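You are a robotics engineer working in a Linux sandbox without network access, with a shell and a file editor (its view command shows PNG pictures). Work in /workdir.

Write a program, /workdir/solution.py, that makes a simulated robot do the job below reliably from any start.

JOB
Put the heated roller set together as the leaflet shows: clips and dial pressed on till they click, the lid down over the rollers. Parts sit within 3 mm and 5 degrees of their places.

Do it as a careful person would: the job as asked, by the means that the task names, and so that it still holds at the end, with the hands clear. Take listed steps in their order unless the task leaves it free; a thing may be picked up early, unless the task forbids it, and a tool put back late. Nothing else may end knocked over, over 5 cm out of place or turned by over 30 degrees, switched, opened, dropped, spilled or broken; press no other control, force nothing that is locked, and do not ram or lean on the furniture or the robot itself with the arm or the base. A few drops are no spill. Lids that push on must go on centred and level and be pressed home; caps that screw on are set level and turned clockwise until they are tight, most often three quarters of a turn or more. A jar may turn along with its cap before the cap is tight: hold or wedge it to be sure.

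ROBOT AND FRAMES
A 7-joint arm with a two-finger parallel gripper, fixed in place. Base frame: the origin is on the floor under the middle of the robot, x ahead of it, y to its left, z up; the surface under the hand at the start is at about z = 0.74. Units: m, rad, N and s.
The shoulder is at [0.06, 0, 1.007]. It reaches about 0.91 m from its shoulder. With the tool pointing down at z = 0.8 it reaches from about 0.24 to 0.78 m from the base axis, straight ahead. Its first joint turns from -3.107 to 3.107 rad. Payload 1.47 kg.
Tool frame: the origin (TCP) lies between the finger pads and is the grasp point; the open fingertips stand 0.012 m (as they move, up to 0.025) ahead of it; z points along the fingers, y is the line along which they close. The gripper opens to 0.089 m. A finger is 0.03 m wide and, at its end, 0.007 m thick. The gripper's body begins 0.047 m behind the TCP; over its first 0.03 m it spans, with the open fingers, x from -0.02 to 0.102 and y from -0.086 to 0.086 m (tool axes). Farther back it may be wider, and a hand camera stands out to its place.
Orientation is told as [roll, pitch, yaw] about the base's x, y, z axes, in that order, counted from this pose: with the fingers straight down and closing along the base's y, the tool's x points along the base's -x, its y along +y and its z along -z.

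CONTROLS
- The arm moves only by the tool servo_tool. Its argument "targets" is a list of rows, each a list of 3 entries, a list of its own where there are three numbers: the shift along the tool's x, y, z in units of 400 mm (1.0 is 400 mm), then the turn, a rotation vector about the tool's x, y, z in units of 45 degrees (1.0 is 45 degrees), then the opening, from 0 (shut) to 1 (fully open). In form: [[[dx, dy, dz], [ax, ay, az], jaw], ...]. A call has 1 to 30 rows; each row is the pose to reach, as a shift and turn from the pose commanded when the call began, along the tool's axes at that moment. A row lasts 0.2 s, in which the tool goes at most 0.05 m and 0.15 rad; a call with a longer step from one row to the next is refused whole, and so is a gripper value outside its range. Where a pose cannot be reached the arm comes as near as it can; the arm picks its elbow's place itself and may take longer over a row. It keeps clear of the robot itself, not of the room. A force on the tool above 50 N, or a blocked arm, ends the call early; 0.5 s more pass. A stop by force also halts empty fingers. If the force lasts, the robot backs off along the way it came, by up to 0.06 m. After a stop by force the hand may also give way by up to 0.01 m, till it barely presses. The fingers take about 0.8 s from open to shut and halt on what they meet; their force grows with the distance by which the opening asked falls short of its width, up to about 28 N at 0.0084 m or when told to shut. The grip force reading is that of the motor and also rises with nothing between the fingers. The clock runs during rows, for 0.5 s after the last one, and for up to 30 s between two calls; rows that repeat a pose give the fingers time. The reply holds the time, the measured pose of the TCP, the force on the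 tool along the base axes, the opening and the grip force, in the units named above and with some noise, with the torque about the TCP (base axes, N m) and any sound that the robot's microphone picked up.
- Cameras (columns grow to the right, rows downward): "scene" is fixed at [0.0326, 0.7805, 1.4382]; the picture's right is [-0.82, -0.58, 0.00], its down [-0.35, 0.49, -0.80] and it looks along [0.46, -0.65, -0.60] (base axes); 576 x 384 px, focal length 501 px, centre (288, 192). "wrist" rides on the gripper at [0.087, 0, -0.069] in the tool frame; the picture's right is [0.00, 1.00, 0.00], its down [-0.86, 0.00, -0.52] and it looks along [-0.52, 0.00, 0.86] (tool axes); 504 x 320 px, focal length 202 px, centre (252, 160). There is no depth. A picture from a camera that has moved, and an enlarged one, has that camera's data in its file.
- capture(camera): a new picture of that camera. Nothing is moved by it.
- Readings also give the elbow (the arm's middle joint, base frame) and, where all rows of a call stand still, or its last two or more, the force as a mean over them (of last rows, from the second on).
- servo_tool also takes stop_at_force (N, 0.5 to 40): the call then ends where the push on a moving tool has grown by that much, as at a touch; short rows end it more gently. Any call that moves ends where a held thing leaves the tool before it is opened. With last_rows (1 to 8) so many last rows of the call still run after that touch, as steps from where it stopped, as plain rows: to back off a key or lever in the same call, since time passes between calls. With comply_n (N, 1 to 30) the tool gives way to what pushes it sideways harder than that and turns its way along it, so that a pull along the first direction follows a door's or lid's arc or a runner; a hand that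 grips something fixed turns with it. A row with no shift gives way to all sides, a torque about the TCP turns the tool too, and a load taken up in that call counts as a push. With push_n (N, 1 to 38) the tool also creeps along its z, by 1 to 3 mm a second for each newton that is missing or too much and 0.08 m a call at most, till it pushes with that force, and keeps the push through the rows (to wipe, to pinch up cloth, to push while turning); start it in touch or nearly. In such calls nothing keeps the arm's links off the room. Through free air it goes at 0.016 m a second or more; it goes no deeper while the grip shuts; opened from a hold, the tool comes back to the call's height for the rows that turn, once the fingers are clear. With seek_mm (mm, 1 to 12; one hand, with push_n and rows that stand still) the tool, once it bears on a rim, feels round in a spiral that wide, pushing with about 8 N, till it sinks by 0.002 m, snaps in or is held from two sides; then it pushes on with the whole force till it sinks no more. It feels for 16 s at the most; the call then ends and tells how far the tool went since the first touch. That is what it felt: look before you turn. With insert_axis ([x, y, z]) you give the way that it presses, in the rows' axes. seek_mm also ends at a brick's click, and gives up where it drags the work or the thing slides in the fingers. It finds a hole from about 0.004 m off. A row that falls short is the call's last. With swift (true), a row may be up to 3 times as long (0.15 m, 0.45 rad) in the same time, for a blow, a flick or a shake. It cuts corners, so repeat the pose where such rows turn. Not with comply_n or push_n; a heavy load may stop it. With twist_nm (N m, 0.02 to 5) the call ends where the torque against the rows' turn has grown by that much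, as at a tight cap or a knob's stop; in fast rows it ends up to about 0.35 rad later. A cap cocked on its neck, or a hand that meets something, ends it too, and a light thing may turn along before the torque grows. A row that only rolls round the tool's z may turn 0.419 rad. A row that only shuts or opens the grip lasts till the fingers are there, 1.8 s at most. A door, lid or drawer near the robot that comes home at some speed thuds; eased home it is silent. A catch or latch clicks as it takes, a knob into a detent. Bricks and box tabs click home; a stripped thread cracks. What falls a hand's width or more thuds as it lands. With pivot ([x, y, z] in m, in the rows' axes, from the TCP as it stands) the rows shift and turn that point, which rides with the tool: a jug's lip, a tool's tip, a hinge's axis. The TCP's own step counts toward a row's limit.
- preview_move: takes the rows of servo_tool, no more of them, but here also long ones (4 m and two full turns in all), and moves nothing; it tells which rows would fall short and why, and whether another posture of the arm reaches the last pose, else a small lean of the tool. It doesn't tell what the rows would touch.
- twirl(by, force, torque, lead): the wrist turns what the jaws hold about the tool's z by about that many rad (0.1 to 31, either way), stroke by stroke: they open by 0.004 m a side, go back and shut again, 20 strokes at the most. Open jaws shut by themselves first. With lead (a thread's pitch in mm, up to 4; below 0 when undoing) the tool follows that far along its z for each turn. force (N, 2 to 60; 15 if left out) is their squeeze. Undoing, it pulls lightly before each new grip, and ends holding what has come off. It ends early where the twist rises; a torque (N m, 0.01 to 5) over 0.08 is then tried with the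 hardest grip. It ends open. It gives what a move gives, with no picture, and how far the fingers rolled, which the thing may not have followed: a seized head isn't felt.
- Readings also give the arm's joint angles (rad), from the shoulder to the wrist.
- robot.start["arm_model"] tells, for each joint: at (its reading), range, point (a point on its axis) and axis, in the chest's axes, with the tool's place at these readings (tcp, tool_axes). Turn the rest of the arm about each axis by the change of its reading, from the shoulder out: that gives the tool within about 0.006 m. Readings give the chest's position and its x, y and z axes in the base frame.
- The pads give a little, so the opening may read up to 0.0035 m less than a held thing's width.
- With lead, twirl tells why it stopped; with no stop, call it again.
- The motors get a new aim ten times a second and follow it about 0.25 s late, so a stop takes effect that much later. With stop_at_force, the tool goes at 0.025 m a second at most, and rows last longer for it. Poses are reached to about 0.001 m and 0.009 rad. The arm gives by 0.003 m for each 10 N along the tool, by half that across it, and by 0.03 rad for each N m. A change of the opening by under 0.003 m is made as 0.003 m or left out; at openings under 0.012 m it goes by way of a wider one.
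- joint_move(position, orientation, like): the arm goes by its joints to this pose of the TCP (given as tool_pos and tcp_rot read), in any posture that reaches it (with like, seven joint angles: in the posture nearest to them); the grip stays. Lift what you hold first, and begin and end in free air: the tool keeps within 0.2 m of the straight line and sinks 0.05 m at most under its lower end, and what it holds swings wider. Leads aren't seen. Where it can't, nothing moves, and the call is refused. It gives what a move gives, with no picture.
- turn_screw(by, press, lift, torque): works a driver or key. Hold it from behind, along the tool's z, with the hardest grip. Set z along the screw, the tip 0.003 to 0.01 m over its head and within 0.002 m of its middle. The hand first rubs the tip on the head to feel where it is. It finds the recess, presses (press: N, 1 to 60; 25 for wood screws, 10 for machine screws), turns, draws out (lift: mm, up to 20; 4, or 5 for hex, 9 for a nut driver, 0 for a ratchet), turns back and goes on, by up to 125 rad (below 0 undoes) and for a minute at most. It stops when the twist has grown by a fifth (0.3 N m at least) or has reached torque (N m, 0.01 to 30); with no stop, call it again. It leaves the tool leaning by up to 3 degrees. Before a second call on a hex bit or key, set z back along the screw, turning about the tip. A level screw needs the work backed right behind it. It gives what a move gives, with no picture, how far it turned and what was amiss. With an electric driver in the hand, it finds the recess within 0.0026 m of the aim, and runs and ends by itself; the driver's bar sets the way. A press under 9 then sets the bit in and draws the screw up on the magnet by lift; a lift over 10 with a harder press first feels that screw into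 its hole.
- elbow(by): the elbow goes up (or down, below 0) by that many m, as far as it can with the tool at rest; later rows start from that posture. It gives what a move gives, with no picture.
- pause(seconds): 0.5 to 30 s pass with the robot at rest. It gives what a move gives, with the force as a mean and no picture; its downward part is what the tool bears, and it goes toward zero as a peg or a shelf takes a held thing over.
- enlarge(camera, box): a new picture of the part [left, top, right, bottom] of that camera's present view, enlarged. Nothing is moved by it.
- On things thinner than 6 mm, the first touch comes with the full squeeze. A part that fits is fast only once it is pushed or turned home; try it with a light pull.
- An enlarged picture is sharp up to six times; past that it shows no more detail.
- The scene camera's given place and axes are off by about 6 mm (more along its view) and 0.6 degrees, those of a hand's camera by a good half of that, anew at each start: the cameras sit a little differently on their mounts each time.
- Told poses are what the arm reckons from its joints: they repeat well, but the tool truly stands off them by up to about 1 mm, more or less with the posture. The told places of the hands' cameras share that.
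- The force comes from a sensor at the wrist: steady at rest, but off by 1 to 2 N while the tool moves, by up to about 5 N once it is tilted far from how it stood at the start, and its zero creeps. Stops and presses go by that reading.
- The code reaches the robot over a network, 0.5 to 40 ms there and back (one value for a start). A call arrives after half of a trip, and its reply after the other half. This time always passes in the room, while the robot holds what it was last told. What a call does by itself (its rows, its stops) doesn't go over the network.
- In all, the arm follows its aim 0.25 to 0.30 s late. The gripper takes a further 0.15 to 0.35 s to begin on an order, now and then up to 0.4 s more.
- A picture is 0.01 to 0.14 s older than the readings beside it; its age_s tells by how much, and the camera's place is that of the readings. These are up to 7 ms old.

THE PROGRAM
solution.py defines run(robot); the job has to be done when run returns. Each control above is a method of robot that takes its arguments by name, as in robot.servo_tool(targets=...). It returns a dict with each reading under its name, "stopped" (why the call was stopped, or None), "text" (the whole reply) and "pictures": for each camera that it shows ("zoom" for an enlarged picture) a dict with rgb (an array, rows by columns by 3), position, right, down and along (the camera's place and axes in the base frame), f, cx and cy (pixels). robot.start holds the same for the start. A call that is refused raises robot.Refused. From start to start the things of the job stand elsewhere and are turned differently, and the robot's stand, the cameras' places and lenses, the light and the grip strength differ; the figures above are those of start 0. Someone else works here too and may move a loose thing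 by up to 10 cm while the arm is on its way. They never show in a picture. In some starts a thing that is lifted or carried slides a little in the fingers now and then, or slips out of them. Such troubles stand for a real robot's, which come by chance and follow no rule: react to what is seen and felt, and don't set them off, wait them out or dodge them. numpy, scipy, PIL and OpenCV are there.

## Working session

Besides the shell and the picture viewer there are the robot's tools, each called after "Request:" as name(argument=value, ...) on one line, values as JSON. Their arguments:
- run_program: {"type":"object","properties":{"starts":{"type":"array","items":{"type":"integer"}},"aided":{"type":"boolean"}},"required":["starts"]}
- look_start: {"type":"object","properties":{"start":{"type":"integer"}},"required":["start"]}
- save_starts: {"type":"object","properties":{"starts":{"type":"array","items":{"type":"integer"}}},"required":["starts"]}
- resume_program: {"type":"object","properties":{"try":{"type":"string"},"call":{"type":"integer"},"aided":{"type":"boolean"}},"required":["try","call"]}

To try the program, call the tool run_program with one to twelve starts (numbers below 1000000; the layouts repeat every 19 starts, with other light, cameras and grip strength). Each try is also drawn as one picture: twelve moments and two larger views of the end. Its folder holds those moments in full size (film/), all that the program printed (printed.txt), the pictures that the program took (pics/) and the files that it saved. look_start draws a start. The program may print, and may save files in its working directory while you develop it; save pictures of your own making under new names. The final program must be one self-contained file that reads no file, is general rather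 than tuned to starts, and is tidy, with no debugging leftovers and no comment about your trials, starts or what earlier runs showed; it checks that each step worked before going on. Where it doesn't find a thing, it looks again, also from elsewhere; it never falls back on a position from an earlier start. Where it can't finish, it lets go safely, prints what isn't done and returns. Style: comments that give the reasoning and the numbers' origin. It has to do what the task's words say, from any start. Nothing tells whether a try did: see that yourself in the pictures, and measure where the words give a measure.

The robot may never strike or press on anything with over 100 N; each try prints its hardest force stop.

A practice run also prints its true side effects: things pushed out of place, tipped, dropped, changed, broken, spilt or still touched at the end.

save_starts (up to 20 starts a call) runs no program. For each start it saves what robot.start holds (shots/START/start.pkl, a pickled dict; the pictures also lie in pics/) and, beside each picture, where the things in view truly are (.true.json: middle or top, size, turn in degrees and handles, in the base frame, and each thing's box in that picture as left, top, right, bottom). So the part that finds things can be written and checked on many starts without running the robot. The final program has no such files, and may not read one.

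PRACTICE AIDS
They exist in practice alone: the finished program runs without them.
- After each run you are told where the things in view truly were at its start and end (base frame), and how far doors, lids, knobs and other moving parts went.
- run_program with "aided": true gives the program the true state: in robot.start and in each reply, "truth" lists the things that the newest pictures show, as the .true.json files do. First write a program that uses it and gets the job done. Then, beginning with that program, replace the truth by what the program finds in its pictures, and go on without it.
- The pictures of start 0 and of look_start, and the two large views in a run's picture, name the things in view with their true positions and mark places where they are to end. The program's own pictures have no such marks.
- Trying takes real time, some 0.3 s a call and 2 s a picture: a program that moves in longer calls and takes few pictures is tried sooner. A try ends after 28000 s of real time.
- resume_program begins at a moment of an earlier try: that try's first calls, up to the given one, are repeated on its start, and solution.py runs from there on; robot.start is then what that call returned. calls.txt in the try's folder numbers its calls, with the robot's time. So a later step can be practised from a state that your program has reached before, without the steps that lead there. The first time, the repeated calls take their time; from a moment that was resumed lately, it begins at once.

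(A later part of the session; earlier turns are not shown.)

```bash
cd /workdir; cat src/50_find.py
```

```text
# ---------------------------------------------------------------- finding things

WORKSPACE = ((0.22, -0.72), (0.98, 0.68))       # all that the arm can reach of the table, and a rim


def find_warmer(views, table, kind):
    """The warmer is a light plate in a dark frame: slide that pattern over the table, at every yaw."""
    step = 0.004
    grid = level_grid(*WORKSPACE, step, table + DECK + 0.004)
    total, count = np.zeros(grid.shape[:2], np.float32), np.zeros(grid.shape[:2], np.float32)
    for view in views:
        grey = np.log(cv2.blur(view.smooth.max(-1), (3, 3)) + 10)
        pixels = view.project(grid)
        seen = view.sees(pixels)
        total += seen * np.clip(sample(grey, pixels) - np.median(grey[view.open]), -0.7, 0.15)
        count += seen
    plan = np.pad(total / np.maximum(count, 1), 45)
    local = level_grid((-0.18, -0.18), (0.181, 0.181), step, 0.01)
    found = []
    for yaw in rad(np.arange(0, 360, 4)):
        points = local @ yawed(yaw)
        plate = box_distance(points, *PLATE_BOX) < -0.003
        frame = (box_distance(points, *BODY) < 0) & (box_distance(points, *PLATE_BOX) > 0)
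        pattern = (plate / plate.sum() - frame / frame.sum()).astype(np.float32)
        score = cv2.matchTemplate(plan, pattern, cv2.TM_CCORR)
        at = np.unravel_index(score.argmax(), score.shape)
        found.append((score[at], Pose((*grid[at][:2], table), yawed(yaw))))
    score, pose = max(found, key=lambda f: f[0])
    warmer = fit(Thing(kind, pose), views, (0.01, 0.01, 0.001, 1e-4, 1e-4, 0.1), (0.008, 0.005, 0.003, 0.002))
    return warmer if score > 0.25 and warmer.quality > 0.3 else None


def plate_white(views, warmer):
    """The plate's colour, which is white in truth: it tells the cast of the light and the camera."""
    points = warmer(level_grid((-0.1, -0.01), (0.1, 0.01), 0.004, PLATE).reshape(-1, 3))
    return np.median(np.vstack([sample(v.chroma, v.project(points))[v.sees(v.project(points))] for v in views]), axis=0)


def find_dots(view, warmer):
    """Centres of the white dots round the spindle, as (index, pixel) pairs; the guess may be 24 mm off."""
    step = 0.0002
    grid = level_grid(SPINDLE - 0.045, SPINDLE + 0.045, step, DOTS[0, 2])
    pixels = view.project(warmer.pose(grid))
    plan = cv2.GaussianBlur(sample(view.smooth.mean(-1), pixels), (0, 0), 1.5)
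    relief = cv2.morphologyEx(plan, cv2.MORPH_TOPHAT, cv2.getStructuringElement(cv2.MORPH_ELLIPSE, (21, 21)))
    relief *= grow(~view.sees(pixels), 10) == 0
    cells = np.round((DOTS - grid[0, 0])[:, :2] / step).astype(int)
    at_dots = np.array([relief[i - 120:i + 121, j - 120:j + 121] for i, j in cells])
    score = np.sqrt(at_dots).sum(0) + 3 * np.sqrt(np.sort(at_dots, 0)[2])       # many faint ones beat one glint
    shift = np.array(np.unravel_index(score.argmax(), score.shape)) - 120
    pairs = []
    for k, (i, j) in enumerate(cells + shift):
        window = np.s_[i - 11:i + 12, j - 11:j + 12]
        weight = np.maximum(relief[window] - 0.5 * relief[window].max(), 0)
        if relief[window].max() > 25 and weight.sum() - weight[1:-1, 1:-1].sum() < 0.02 * weight.sum():
            pairs.append((k, np.tensordot(weight, pixels[window], 2) / weight.sum()))
    return pairs if len(pairs) >= 4 else []


def dot_poses(arm, warmer, count=7):
    """Tool poses for looking at the dots, each chosen for what it adds to the knowledge of the camera's mount."""
    spindle = warmer.pose(SPINDLE)
    bearing = np.arctan2(spindle[1], spindle[0])
    options = []
    for twist, lean, x, y, distance in itertools.product(range(-120, 121, 40), (0, 15, 30, 45), (-0.8, 0, 0.8),
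                                                         (-0.55, -0.1), (0.22, 0.27, 0.33)):
        R = tool_axes(bearing, rad(lean)) @ yawed(rad(twist))
        ray = unit(np.array([x, y, 1]))
        tool = Pose(spindle - R @ CAMERA(ray * distance), R)
        camera, hand = tool @ CAMERA, hand_at(tool, 0.02)
        steep = (camera.R @ ray)[2] < -np.cos(rad(36))          # flatter, and the posts hide the dots
        free = hand[:, 2].min() > arm.table + HEADROOM and hand[:, 0].max() < warmer.pose.p[0] + 0.17
        if steep and free and arm.kin.reaches(tool):
            # How a shift and a turn of the camera, and a shift of the dots, change where it sees them.
            J = np.hstack([np.eye(3), np.cross(ray * distance, np.eye(3)), camera.R.T])
            options.append((tool, J.T @ (np.eye(3) - 0.8 * np.outer(ray, ray)) @ J / 0.0004 ** 2))
    known, chosen = np.diag(1 / np.repeat((0.004, 0.007, 0.01), 3) ** 2), []
    while options and len(chosen) < count:
        tool, gain = options.pop(int(np.argmax([np.linalg.slogdet(known + gain)[1] for _, gain in options])))
        q = arm.kin.solve(tool)
        if q is not None:
            known = known + gain
            chosen.append((q[6], tool))
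    return [tool for _, tool in sorted(chosen, key=lambda c: c[0])]


def calibrate(sightings, warmer):
    """The camera's true mount and the warmer's pose that fit the dots in all views, and the worst view's miss in m."""
    def unpack(x):
        return Pose(x[:3], turn(x[3:6])), Pose(warmer.pose.p + x[6:9], yawed(warmer.pose.yaw + x[9]))

    def misses(x):
        mount, pose = unpack(x)
        for view, pairs in sightings:
            d = (view.told @ mount).local(pose(DOTS[[k for k, _ in pairs]]))
            yield d[:, :2] - (np.array([p for _, p in pairs]) - view.centre) / view.f * d[:, 2:]

    def weighed(x):
        """The dots of a view share the arm's error of some 0.4 mm; the mount is told to 4 mm and 0.007 rad."""
        rows = [np.r_[m.mean(0) / 0.0004, (m - m.mean(0)).ravel() / 0.00015] for m in misses(x)]
        return np.concatenate(rows + [x[:3] / 0.004, x[3:6] / 0.007])

    x = least_squares(weighed, np.zeros(10), x_scale=0.001, loss="soft_l1", f_scale=2).x
    return *unpack(x), max(np.linalg.norm(m.mean(0)) for m in misses(x))


class Ground:
    """Where the table is bare, and how high a thing stands. Wood is yellower than boards, leaflet or floor: red
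    less blue is 0.2 to 0.5 on it, as the light falls, and some 0.2 less on a board beside it."""
    STEP = 0.004

    def __init__(self, views, white, table):
        self.grid = level_grid(*WORKSPACE, self.STEP, table)
        yellow = []
        for view in views:
            pixels = view.project(self.grid + BOARD * UP)
            red, blue = np.moveaxis(sample(cv2.blur(view.chroma, (3, 3)), pixels) - white, -1, 0)
            yellow.append(np.ma.array(red - blue, mask=~view.sees(pixels) | (red + 0.6 * blue > 0.11)))
        yellow = np.ma.array(yellow)
        outside = np.min([self.board(np.ma.median(yellow, 0).filled(0), half) for half in BOARD_HALVES], 0)
        self.bare = (yellow.max(0).filled(0) > 0.19) & (outside > 0)
        self.floors = table + BOARD * (outside < 0)
        self.tops = np.where(np.abs(outside + 0.002) < 0.006, table + BOARD + RIM, self.floors)
        self.ends = self.grid[0, self.bare.sum(0) > 15, 1][[0, -1]]

    def board(self, yellow, half):
        """Find the rectangle with a step in colour along all of its sides; return each cell's distance from it."""
        local = level_grid((-0.22, -0.22), (0.221, 0.221), self.STEP, 0)
        plan = np.pad(np.maximum(yellow, 0.1).astype(np.float32), len(local) // 2, "edge")     # no edge counts double
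        found = []
        for yaw in rad(np.arange(-30, 31)):
            points, sides = local @ yawed(yaw), []
            for axis, sign in itertools.product((0, 1), (-1, 1)):
                across = (sign * points[..., axis] - half[axis]) / 0.005
                pattern = across * np.exp(-across ** 2) * (np.abs(points[..., 1 - axis]) < half[1 - axis])
                sides.append(cv2.matchTemplate(plan, (pattern / np.abs(pattern).sum()).astype(np.float32), cv2.TM_CCORR))
            score = np.mean(sides, 0) + np.min(sides, 0)
            at = np.unravel_index(score.argmax(), score.shape)
            found.append((score[at], Pose(self.grid[at], yawed(yaw))))
        pose = max(found, key=lambda f: f[0])[1]
        return box_distance(pose.local(self.grid), (-half[0], -half[1], -1), (*half, 1))

    def cells(self, points):
        cells = np.round((points[..., :2] - WORKSPACE[0]) / self.STEP).astype(int)
        return tuple(np.clip(cells[..., k], 0, self.bare.shape[k] - 1) for k in (0, 1))

    def floor(self, points):
        return self.floors[self.cells(points)]

    def top(self, points):
        return self.tops[self.cells(points)]

    def heap(self, points):
        """Something that is no part fills these points, which lie 8 mm apart: the hand is to keep over it."""
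        heights = np.zeros_like(self.tops)
        np.maximum.at(heights, self.cells(points), points[:, 2] + 0.008)
        self.tops = np.maximum(self.tops, cv2.dilate(heights, np.ones((5, 5))))


def peaks(score, grid, apart, count):
    """The grid points of the highest scores, some way apart."""
    score = score.copy()
    for _ in range(count):
        at = np.unravel_index(score.argmax(), score.shape)
        yield score[at], grid[at]
        score[np.linalg.norm(grid - grid[at], axis=-1) < apart] = -np.inf


def find_lid(views, floors):
    """The knob is a spot darker than all round it, which all views put at one place; the edges tell the yaw."""
    step = 0.003
    radius = np.linalg.norm(level_grid((-0.033, -0.033), (0.034, 0.034), step, 0), axis=-1)

    def edginess(lid):
        outlines = [(view, *visible_outline(lid, view)[1:]) for view in views]
        return sum(np.minimum(edge_strength(view, pixels, normals, np.arange(-8, 9) / 2).max(1), 4).sum()
                   for view, pixels, normals in outlines if len(pixels))

    found = []
    for floor in floors:
        grid = level_grid(*WORKSPACE, step, floor + 0.091)
        darkness = np.full(grid.shape[:2], np.inf)
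        for view in views:
            pixels = view.project(grid)
            grey = cv2.blur(sample(np.log(view.smooth.max(-1) + 10), pixels), (4, 4))
            around = cv2.erode(grey, (np.abs(radius - 0.030) < 0.002).astype(np.uint8))
            darkness = np.where(grow(~view.sees(pixels), 0.038 / step), darkness, np.minimum(darkness, around - grey))
        darkness = cv2.GaussianBlur(np.where(np.isfinite(darkness), np.maximum(darkness, 0), 0), (0, 0), 0.006 / step)
        for _, knob in peaks(darkness, grid, 0.04, 4):
            guess = max((Thing(LID, Pose(knob - 0.091 * UP, yawed(a))) for a in rad(np.arange(0, 180, 3))), key=edginess)
            for shift in itertools.product((-0.005, 0.005), (-0.005, 0.005), (0,)):     # a glint may shift the spot
                found.append(fit(Thing(LID, guess.pose.shifted(shift)), views, (0.01, 0.01, 0.005, 0.03, 0.03, 0.1),
                                 (0.012, 0.008, 0.004, 0.002, 0.0015)))
    lid = max(found, key=lambda thing: thing.quality)
    return lid if lid.quality > 0.35 else None


def point_dial(dial, views):
    """Turn the dial about its axis till its pointer lies on the reddest radius; that redness is returned too."""
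    angles = rad(np.arange(0, 360, 2))
    radii = np.array([[yawed(a) @ (0, r, DIAL.height) for r in np.linspace(0.004, 0.010, 7)] for a in angles])
    total, count = np.zeros(len(angles)), np.zeros(len(angles))
    for view in views:
        pixels = view.project(dial.pose(radii))
        total += (sample(view.chroma[..., 0], pixels) * view.sees(pixels)).sum(1)
        count += view.sees(pixels).sum(1)
    red = total / np.maximum(count, 1)
    return Thing(DIAL, dial.pose @ Pose(R=yawed(angles[red.argmax()])), dial.quality), red.max() - np.median(red)


def find_dial(views, white, floors):
    """The pointer is a short, dark red stroke on white; the dial's middle lies 7 mm from it, toward one end."""
    guesses = []
    for view in views:
        green = view.smooth[..., 1]
        around = cv2.morphologyEx(green, cv2.MORPH_CLOSE, np.ones((7, 7)))
        strokes = blobs((green < 0.88 * around) & (around > np.median(green[view.open])) & view.open)
        for pixels, floor in itertools.product([p for p in strokes if 5 <= len(p) <= 100], floors):
            points = view.onto(pixels, floor + DIAL.height)
            middle = points.mean(0)
            _, sizes, axes = np.linalg.svd((points - middle) / np.sqrt(len(points)), full_matrices=False)
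            beside = sample(view.chroma, view.project(middle + 0.004 * np.outer((-1, 1), axes[1])))
            red = view.chroma[pixels[:, 1], pixels[:, 0], 0].mean() - beside[:, 0].mean()
            if 0.0014 < sizes[0] < 0.004 and sizes[1] < 0.0013 and np.abs(beside - white).max() < 0.12 and red > 0.05:
                guesses += [Thing(DIAL, Pose(middle - 0.007 * way - DIAL.height * UP, yawed(np.arctan2(-way[0], way[1]))))
                            for way in (axes[0], -axes[0])]
    found = [point_dial(fit(guess, views, (0.004, 0.004, 0.003, 0.05, 0.05, 0.1), (0.003, 0.002, 0.0015, 0.001)), views)
             for guess in guesses]
    return max((dial for dial, red in found if red > 0.05 and dial.quality > 0.42), key=lambda d: d.quality, default=None)


def find_gap(view, white, clip):
    """From straight above, the colour reaches about 1.7 mm farther out where a clip is round the roller than in
    its gap. Returns by what angle the gap is turned from the clip's supposed pose, or None for a bare roller."""
    angles, step = rad(np.arange(-180, 180, 1.0)), 0.0001
    radii = clip.kind.radius + np.arange(-0.005, 0.003, step)
    rays = np.c_[np.sin(angles), -np.cos(angles), np.zeros(len(angles))]
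    pixels = view.project(clip.pose(rays[:, None] * radii[:, None] + clip.kind.height * UP))
    reach = step * np.clip((sample(colour_masks(view, white)["tint"], pixels) - 0.07) / 0.1, 0, 1).sum(1)
    fits = []
    for angle in rad(np.arange(-180, 180, 0.25)):
        wall = np.clip((np.abs(wrap(angles - angle)) - HALF_GAP) / rad(6), -0.5, 0.5)
        terms = np.c_[wall, np.ones(len(angles)), rays[:, :2]]          # the last two allow for an error in centring
        weights = np.linalg.lstsq(terms, reach, rcond=None)[0]
        if weights[0] > 0.0008:
            fits.append((np.abs(terms @ weights - reach).mean(), angle))
    return min(fits)[1] if fits else None


def attitudes(kind, step):
    """The ways in which a part can rest, at yaws a step apart: poses over a floor at z = 0, its middle at x = y = 0."""
    if isinstance(kind, Clip):
        tilts = (0, 90, -90, 180)               # it lies as an arch or on its back
    else:
        tilts = (0, 93 if isinstance(kind, Roller) else 90, 180)            # the flange props a lying roller
    for tilt in tilts:
        R = turn((rad(tilt), 0, 0))
        rim = np.vstack(kind.pieces + [ring(r, z) for r, z, _ in kind.solids if isinstance(kind, Roller)]) @ R.T
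        middle = R @ (0, 0, kind.height / 2)
        resting = Pose((-middle[0], -middle[1], -rim[:, 2].min()), R)
        either_end = len(kind.twins) == 2
        span = 1 if isinstance(kind, Roller) and tilt in (0, 180) else 180 if either_end and tilt else 360
        if not (either_end and tilt == 180):
            yield from (Pose(R=yawed(yaw)) @ resting for yaw in rad(np.arange(0, span, step)))


class PartSearch:
    """Explains the pink or purple pixels of some views, part by part."""

    def __init__(self, views, white, colour, known, floor):
        self.views, self.colour, self.floor = views, colour, floor
        self.masks, self.votes, self.taken = [], [], []
        for view in views:
            masks = colour_masks(view, white)
            own, other = masks[colour], masks["purple" if colour == "pink" else "pink"]
            unsure = ~view.open | other
            for thing in known:
                if thing.kind is LID:           # tinted much like a pale clip
                    behind = grow(silhouette(thing, view), 3) > 0
                    own = own & ~(behind & (masks["tint"] < 0.33))
            self.masks.append(own)
            self.votes.append(np.where(own, 1, np.where(unsure, 0, -1)).astype(np.float32))
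        for thing in known:
            if thing.kind.colour:
                self.explain(thing)

    def explain(self, thing):
        for view, votes in zip(self.views, self.votes):
            votes[(grow(silhouette(thing, view), 0.0015 * view.scale(thing.middle)) > 0) & (votes > 0)] = 0
        self.taken.append(thing)

    def matter(self, grid):
        """Where something unexplained of this colour is: some view says so, and none says otherwise."""
        votes = np.array([sample(votes, view.project(grid), cv2.INTER_NEAREST) for view, votes in zip(self.views, self.votes)])
        return (votes > 0).any(0) & (votes >= 0).all(0)

    def agreement(self, thing):
        """Share of the silhouette that has the colour, and share that no other part has explained yet."""
        votes = np.concatenate([v[silhouette(thing, view) > 0] for view, v in zip(self.views, self.votes)])
        return (votes > 0).sum() / max((votes != 0).sum(), 1), (votes > 0).sum() / max(len(votes), 1)

    def guesses(self, spot, kinds):
        """The best pose near the spot for each way of resting: colour inside the silhouette, none just outside."""
        offsets = level_grid((-0.03, -0.03), (0.031, 0.031), 0.002, 0)
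        centre, windows = spot + 0.02 * UP, []
        for view, votes in zip(self.views, self.votes):
            scale, middle = view.scale(centre), view.project(centre)
            if view.inside(middle, -0.02 * scale):
                half, more = int(0.05 * scale), int(0.05 * scale)
                corner = np.round(middle).astype(int) - half
                patch = sample(votes, np.dstack(np.meshgrid(*[np.arange(c - more, c + 2 * half + 1 + more) for c in corner])),
                               cv2.INTER_NEAREST)
                windows.append((view, scale, corner, np.array([2 * half + 1] * 2), patch,
                                view.project(centre + offsets) - middle + more))
        found = []
        for kind in kinds:
            for pose in attitudes(kind, 15):
                thing, score = Thing(kind, pose.shifted(spot)), np.zeros(offsets.shape[:2])
                for view, scale, corner, size, patch, shifts in windows:
                    inside = silhouette(thing, view, corner, size)
                    pattern = (2.0 * inside - grow(inside, 0.003 * scale)).astype(np.float32)
                    score += sample(cv2.matchTemplate(patch, pattern, cv2.TM_CCORR), shifts) / scale ** 2
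                at = np.unravel_index(score.argmax(), score.shape)
                found.append((score[at], Thing(kind, thing.pose.shifted(offsets[at]))))
        return [thing for _, thing in sorted(found, key=lambda f: -f[0])]

    def part_at(self, spot, kinds):
        tried, best, best_score = [], None, 0
        for guess in self.guesses(spot, kinds):
            if any(t.kind is guess.kind and np.linalg.norm(t.middle - guess.middle) < 0.008
                   and np.linalg.norm(turn_of(t.pose.R.T @ guess.pose.R)) < rad(25) for t in tried):
                continue
            tried.append(guess)
            thing = fit(guess, self.views, (0.01, 0.01, 0.004, 0.03, 0.03, 0.3), (0.006, 0.004, 0.003, 0.0015, 0.001),
                        masks=self.masks)
            coloured, fresh = self.agreement(thing)
            score = thing.quality * coloured ** 2
            if coloured > 0.8 and fresh > 0.25 and thing.quality > 0.4 and score > best_score:
                best, best_score = thing, score
            if len(tried) == 5:
                break
        return best

    def run(self, kinds):
        """The parts, and points of whatever else has this colour (the cloth, mostly)."""
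        step = 0.004
        grid = level_grid(*WORKSPACE, step, 0)
        grid[..., 2] = self.floor(grid)
        parts, done = [], np.zeros(grid.shape[:2], bool)
        for _ in range(30):
            matter = self.matter(grid + 0.012 * UP) | self.matter(grid + 0.024 * UP)
            depth = cv2.distanceTransform(matter.astype(np.uint8), cv2.DIST_L2, 5) * step
            bulk = grow(depth > 0.045, 0.075 / step) > 0      # far wider than any huddle of parts
            dense = cv2.GaussianBlur(matter.astype(np.float32), (0, 0), 0.008 / step) * (~bulk & ~done)
            at = np.unravel_index(dense.argmax(), dense.shape)
            if dense[at] < 0.33:
                break
            part = self.part_at(grid[at], kinds)
            if part:
                parts.append(part)
                self.explain(part)
            else:
                done |= np.linalg.norm(grid - grid[at], axis=-1) < 0.03
        solid = cv2.morphologyEx(matter.astype(np.uint8), cv2.MORPH_OPEN, np.ones((3, 3))) > 0
        rest = grid[::2, ::2][solid[::2, ::2]]
        rest = np.vstack([rest + z * UP for z in np.arange(0.006, 0.08, 0.008)])
        return parts, rest[self.matter(rest)]
```

```bash
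cd /workdir; cat src/60_scene.py src/70_plan.py
```

```text
# ---------------------------------------------------------------- what stands where

# Places of the camera (x, y) 0.4 m over the table, and the tool's lean: with the fingers all but shut, the first
# set shows most of the table twice. The second is for things that the first does not find.
SURVEYS = ([(0.46, 0.32, 30), (0.68, 0.32, 25), (0.68, 0, 25), (0.68, -0.32, 25), (0.46, -0.32, 30), (0.46, 0, 30)],
           [(0.40, -0.16, 15), (0.58, -0.44, 30), (0.74, -0.16, 32), (0.74, 0.16, 32), (0.58, 0.44, 30), (0.40, 0.16, 15)])
COLOURS = {"pink": (SMALL_CLIP, SMALL_ROLLER), "purple": (LARGE_CLIP, LARGE_ROLLER)}


class Scene:
    """The table as last seen, kept up to date as parts are moved."""

    def __init__(self, arm, eye):
        self.arm, self.eye = arm, eye
        self.filled = []                        # seats that have their parts
        self.loose = []
        self.warmer = self.white = self.ground = None
        self.calibrated = False
        self.far = 0                            # the greatest x at which a thing has been seen

    def assembly(self):
        return Warmer([Thing(seat.kind, seat.pose) for seat in self.filled if seat.kind is not LID])

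    def seated(self):
        return [Thing(seat.kind, self.warmer @ seat.pose) for seat in self.filled]

    def on_warmer(self, part):
        return box_distance(self.warmer.local(part.middle) * (1, 1, 0), *BODY) <= 0

    def missing(self):
        """The names, with their counts, of the parts that are neither seated nor known to lie about."""
        free = collections.Counter(seat.kind.name for step in STEPS for seat in step if seat not in self.filled)
        return free - collections.Counter(part.kind.name for part in self.loose)

    def add(self, part):
        self.loose.append(part)
        self.arm.headroom = max(self.arm.headroom, part.corners()[:, 2].max() + 0.015 - self.arm.table)

    def floor(self, points):
        """The height at which a part would rest."""
        level = self.warmer.local(points) * (1, 1, 0)
        return np.select([box_distance(level, *box) <= 0 for box in (PLATE_BOX, BODY)],
                         [self.arm.table + PLATE, self.arm.table + DECK], self.ground.floor(points))

    def survey(self):
        """Look over the whole table; if something is missing, onto the rollers and from further places too."""
        views, before = [], self.loose
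        for places in SURVEYS:
            for x, y, lean in places:
                R = tool_axes(0, rad(lean))
                tool = Pose(np.array([x, y, self.arm.table + 0.4]) - R @ CAMERA.p, R)
                self.arm.travel(self.arm.kin.drawn_in(tool), jaw=0.014)
                views.append(self.eye.doubled())
            warmer = find_warmer(views, self.arm.table, self.assembly())
            if warmer is None:
                continue
            if not self.calibrated:
                warmer = self.calibrate(warmer)
                for view in views:
                    view.remount(self.eye.mount)
            self.warmer = warmer.pose
            self.take_stock(views)
            self.search_rollers()
            if not self.missing():
                break
        if warmer is None:
            raise Trouble("the warmer is not to be seen")
        for part, old in itertools.product(self.loose, before):     # what is known of a clip's ends stays known
            if old.kind.name == part.kind.name and np.linalg.norm(old.middle - part.middle) < 0.006 and old.kind is not part.kind:
                part.pose = max((part.pose @ twin for twin in part.kind.twins), key=lambda pose: pose.R[:, 2] @ old.pose.R[:, 2])
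                part.kind = old.kind

    def calibrate(self, warmer):
        """The camera sits a little off its told place: measure that on the dots, and the table's height with it."""
        sightings = []
        for tool in dot_poses(self.arm, warmer):
            self.arm.travel(tool)
            view = self.eye.close(cube(warmer.pose(SPINDLE), (0.038, 0.038, 0)))
            sightings.append((view, find_dots(view, warmer)))
        good = [sighting for sighting in sightings if sighting[1]]
        if len(good) < 5 or not sightings[-1][1]:
            raise Trouble("the warmer's dots are not where they were")
        mount, pose, miss = calibrate(good, warmer)
        if miss > 0.0015:                       # more than the arm's error explains
            raise Trouble("the warmer did not keep still")
        self.eye.mount, self.arm.table, self.calibrated = mount, pose.p[2], True
        return Thing(warmer.kind, pose)

    def take_stock(self, views):
        self.white = plate_white(views, self.warmer)
        self.ground = Ground(views, self.white, self.arm.table)
        self.loose = []
        wanted, floors = self.missing(), self.arm.table + np.array([0, BOARD, DECK])
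        found = [find_lid(views, floors[1:]) if LID.name in wanted else None,
                 find_dial(views, self.white, floors) if DIAL.name in wanted else None]
        for part in filter(None, found):
            self.add(part)
        for colour, kinds in COLOURS.items():
            parts, rest = PartSearch(views, self.white, colour, self.loose + self.seated(), self.floor).run(kinds)
            for part in parts:
                self.add(part)
            self.ground.heap(rest)
        things = self.loose + [Thing(BARE_WARMER, self.warmer)]
        self.far = max([self.far] + [thing.corners()[:, 0].max() for thing in things])

    def look_down_on(self, seat):
        """A close view from straight over a seat, between the open fingers."""
        pose = self.warmer @ seat.pose
        R = tool_axes(np.arctan2(pose.p[1], pose.p[0]), LOOK_DOWN)
        self.arm.travel(self.arm.hover(Pose(pose.p - R @ (CAMERA @ self.eye.mount).p, R)), jaw=FULL_OPENING)
        return self.eye.close(cube(pose((0, 0, seat.kind.height)), (0.03, 0.03, 0)))

    def search_rollers(self):
        """A clip that sits loosely on a roller hardly shows from afar."""
        for under, seat in zip(ROLLER_SEATS, CLIP_SEATS):
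            if seat.kind.name in self.missing() and under in self.filled and seat not in self.filled:
                clip = Thing(seat.kind, self.warmer @ seat.pose)
                angle = find_gap(self.look_down_on(seat), self.white, clip)
                if angle is not None:
                    self.add(Thing(seat.kind, clip.pose @ Pose(R=yawed(angle))))

    def clearance(self, points, spare):
        """How near the points come to what must not be touched, and to the loose parts. The part that is being
        handled, and a roller under it, stand at the point spare and do not count."""
        x, y, z = points.T
        # The leaflet stands 0.03 m or more behind all else and leans back by 30 degrees; walls may stand at the
        # table's ends. A floor can be neared more closely than things, as its height is known best.
        fixed = min((self.far + 0.025 + 0.5 * (z - self.arm.table) - x).min(), y.min() - self.ground.ends[0],
                    self.ground.ends[1] - y.max(), (z - self.ground.top(points)).min() + 0.003)
        low = points[z < self.arm.table + self.arm.headroom]

        def nearest(things):
            gaps = [0.01]
            for thing in things:
                middle = thing.middle
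                if np.hypot(*(middle - spare)[:2]) > 0.008:
                    near = low[np.hypot(low[:, 0] - middle[0], low[:, 1] - middle[1]) < thing.kind.extent + 0.01]
                    gaps += [thing.distance(near).min()] if len(near) else []
            return min(gaps)

        on_warmer = self.warmer.local(low)
        on_warmer = on_warmer[np.hypot(on_warmer[:, 0], on_warmer[:, 1]) < 0.19]
        return min(fixed, BARE_WARMER.distance(on_warmer).min(initial=1), nearest(self.seated())), nearest(self.loose)

    def free_spots(self):
        """Roomy places on the bare table, near the robot, where a part can be stood to take it anew."""
        grid = self.ground.grid
        room = cv2.distanceTransform(np.pad(self.ground.bare, 1).astype(np.uint8), cv2.DIST_L2, 5)[1:-1, 1:-1] * Ground.STEP
        for thing in self.loose + [Thing(BARE_WARMER, self.warmer)]:
            room = np.minimum(room, thing.distance(grid + 0.015 * UP))
        reach = np.hypot(grid[..., 0], grid[..., 1])            # at 0.5 m the hand can lean both ways
        handy = np.minimum(room, 0.09) - 0.3 * np.abs(reach - 0.5) - 0.1 * np.abs(grid[..., 1] + 0.1)
        return [spot for score, spot in peaks(np.where(room > 0.045, handy, -np.inf), grid, 0.12, 3) if np.isfinite(score)]


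# ---------------------------------------------------------------- choosing grasps

Grasp = collections.namedtuple("Grasp", "tool width cost")          # tool: its pose in the part's frame
Goal = collections.namedtuple("Goal", "pose seat cost")             # without a seat: a stop on the table
Move = collections.namedtuple("Move", "cost part grasp opening goal release")
ROOM = ((0.004, 0), (0.0015, 0), (0.001, 0.006))                    # gap kept round the hand; how far loose parts may be brushed
BALL = unit(skin(((-1, -1, -1), (1, 1, 1)), 0.5))                   # directions all round


def pinch(frame, lean, width, depth, cost=0.0, most=0.007):
    """A grasp that closes along the frame's y, leans toward its x and has the pads' lowest edge depth under its
    origin. Leaning pads reach down with a corner, so that corner is brought nearer to the origin, by up to most."""
    R = tool_axes(0, lean)
    x = np.clip(-PAD_HALF * lean / rad(45), -most, most)
    point = (0, 0, (PAD_HALF - abs(x)) * np.sin(abs(lean)) - depth)
    return Grasp(frame @ Pose(point - R @ (x, 0, fingertip(width)), R), width, cost)


def grasps(part, floor):
    """Flat pads hold a round wall at any lean about the line along which they close."""
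    kind = part.kind
    if part.stance:
        end = Pose() if part.stance > 0 else kind.over
        depth = min(0.024, kind.height - kind.wall[0] - 0.0035)     # the pads end 3.5 mm over what is below
        turns = [(a, 0) for a in range(0, 360, 15)]
        if isinstance(kind, Clip):              # the wall goes on for 39 degrees past its widest line
            turns = [(side + a, (a / 35) ** 4) for side in (0, 180) for a in (0, -15, 15, -28, 28, -38, 38)]
        for (a, cost), lean in itertools.product(turns, (0, 10, 20, 30, 40, 50, -15, -30, -40)):
            yield pinch(end @ Pose((0, 0, kind.height), yawed(rad(a + 90))), rad(lean), 2 * kind.radius, depth, cost)
        return
    axis = part.pose.R[:, 2]
    side = unit(np.cross(UP, axis))
    depth = min(0.012, part.middle[2] - floor - 0.0025)
    for way in (1, -1):
        along = part.pose.inv() @ Pose(part.middle, np.c_[way * axis, way * side, np.cross(axis, side)])
        for lean, shift in itertools.product((0, 15, 25, 30, 35, 45, 50, 55, 60), (0, -0.007, 0.007)):
            for sign in (1, -1)[:1 + bool(lean)]:
                yield pinch(along @ Pose((shift, 0, 0)), rad(sign * lean), 2 * kind.radius, depth, 30 * abs(shift), 0.02)
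        if isinstance(kind, Clip):              # by its two ends
            for lean in (0, 15, 30, 40, -15, -30):
                yield pinch(along @ Pose(R=yawed(rad(90))), rad(lean), kind.height, depth, 0.3)


class Planner:
    """Finds the next move: straight to a seat, or by way of the table where no one grasp serves both ends."""

    def __init__(self, scene):
        self.scene, self.kin = scene, scene.arm.kin
        self.failed = []                        # tool poses over places where it went wrong; others are tried first
        self.margin, self.brush = ROOM[-1]

    def strain(self, tool):
        """How awkward a tool pose is: by its lean, the wrist's twist and the arm's stretch."""
        if tool.R[2, 2] > -np.cos(rad(66)) or not self.kin.reaches(tool):
            return np.inf
        wrist = tool((0, 0, -0.247)) - self.kin.shoulder
        twist = wrap(tool.yaw - np.arctan2(wrist[1], wrist[0]))
        tried = sum(np.hypot(*(bad.p - tool.p)[:2]) < 0.03 and np.trace(bad.R.T @ tool.R) > 2.85 for bad in self.failed)
        stretch = max(0, abs(self.kin.stretch(tool) - 0.43) - 0.15)
        return (0.5 * (np.arccos(min(1, -tool.R[2, 2])) / rad(45)) ** 2 + 0.5 * (twist / rad(120)) ** 4
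                + 0.5 * (stretch / 0.05) ** 2 + 2 * tried)

    def opening(self, tool, width, spare):
        """The widest useful opening at which the hand has room in this pose, or None."""
        for opening in (width + 0.014, width + 0.007):
            fixed, loose = self.scene.clearance(hand_at(tool, opening), spare)
            if fixed > self.margin and loose > self.margin - self.brush:
                q = self.kin.solve(tool)
                if q is None or self.kin.solve(self.scene.arm.hover(tool)) is None:
                    return None
                elbow, wrist = self.kin.forward(q)[1][[3, 5]]
                forearm = wrist + np.outer((0, 0.05, 0.10, 0.15), unit(elbow - wrist))[:, None] + 0.06 * BALL
                return opening if min(self.scene.clearance(forearm.reshape(-1, 3), spare)) > 0.005 else None
        return None

    def places(self, kind, grasp, goals):
        """The goals that a part held so might be brought to, as (cost, goal), the cheapest first."""
        options = [(goal.cost + self.strain(goal.pose @ twin @ grasp.tool), goal._replace(pose=goal.pose @ twin))
                   for goal in goals for twin in kind.twins]
        return sorted((option for option in options if option[0] < np.inf), key=lambda option: option[0])

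    def move(self, part, goals):
        """The cheapest move of this part to one of the goals, or None."""
        floor = part.corners()[:, 2].min()
        picks = [(grasp.cost + self.strain(part.pose @ grasp.tool), grasp) for grasp in grasps(part, floor)]
        best = Move(np.inf, *[None] * 5)
        for cost, grasp in sorted(picks, key=lambda pick: pick[0]):
            if cost >= best.cost:
                break
            places = [place for place in self.places(part.kind, grasp, goals) if cost + place[0] < best.cost - 0.05]
            opening = places and self.opening(part.pose @ grasp.tool, grasp.width, part.middle)
            for more, goal in places[:10] if opening else ():
                release = self.opening(goal.pose @ grasp.tool, grasp.width, Thing(part.kind, goal.pose).middle)
                if release:
                    tight = 0.3 * (opening < grasp.width + 0.01)
                    best = min(best, Move(cost + more + tight, part, grasp, opening, goal, release), key=lambda m: m.cost)
                    break
        return best if best.part else None

    def stops(self, kind, stance, onward):
        """Poses of that stance on the table from which the part can go on to one of the onward goals."""
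        things = [Thing(kind, pose.shifted(spot)) for spot in self.scene.free_spots() for pose in attitudes(kind, 45)]
        moves = [self.move(thing, onward) for thing in things if thing.stance == stance and kind is not LID]
        return [Goal(move.part.pose, None, move.cost + 0.7) for move in moves if move]

    def next_move(self, parts, seats):
        """One grasp turns a part by a right angle at most, so the way back from a seat leads over a stop on its
        foot, one lying and one on its head. Each stop counts as much as an awkward pose. Room is better than none,
        and loose parts are brushed aside only when nothing else is left."""
        for self.margin, self.brush in ROOM:
            goals = {part.kind: [Goal(self.scene.warmer @ seat.pose, seat, 0) for seat in seats if seat.takes(part.kind)]
                     for part in parts}
            moves = [self.move(part, goals[part.kind]) for part in parts]
            for count, stance in enumerate((1, 0, -1), 1):
                if any(move and move.cost < 1.5 * count for move in moves):
                    break
                stops = {kind: self.stops(kind, stance, onward) for kind, onward in goals.items()}
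                goals = {kind: onward + stops[kind] for kind, onward in goals.items()}
                moves += [self.move(part, stops[part.kind]) for part in parts]
            if any(moves):
                return min(filter(None, moves), key=lambda move: move.cost)
        return None

    def parking(self, kind, grasp, home):
        """A goal on the table for a part that is in the fingers already, with the opening to let it go; or None."""
        goals = [Goal(pose.shifted(spot), None, 2 * (pose.R[2, 2] < 0.9))
                 for spot in self.scene.free_spots() * (kind is not LID) for pose in attitudes(kind, 45)]
        if kind is LID or not self.scene.on_warmer(home):
            goals.append(Goal(home.pose, None, 2))
        for self.margin, self.brush in ROOM:
            for _, goal in self.places(kind, grasp, goals):
                release = self.opening(goal.pose @ grasp.tool, grasp.width, Thing(kind, goal.pose).middle)
                if release:
                    return goal, release
        return None
```

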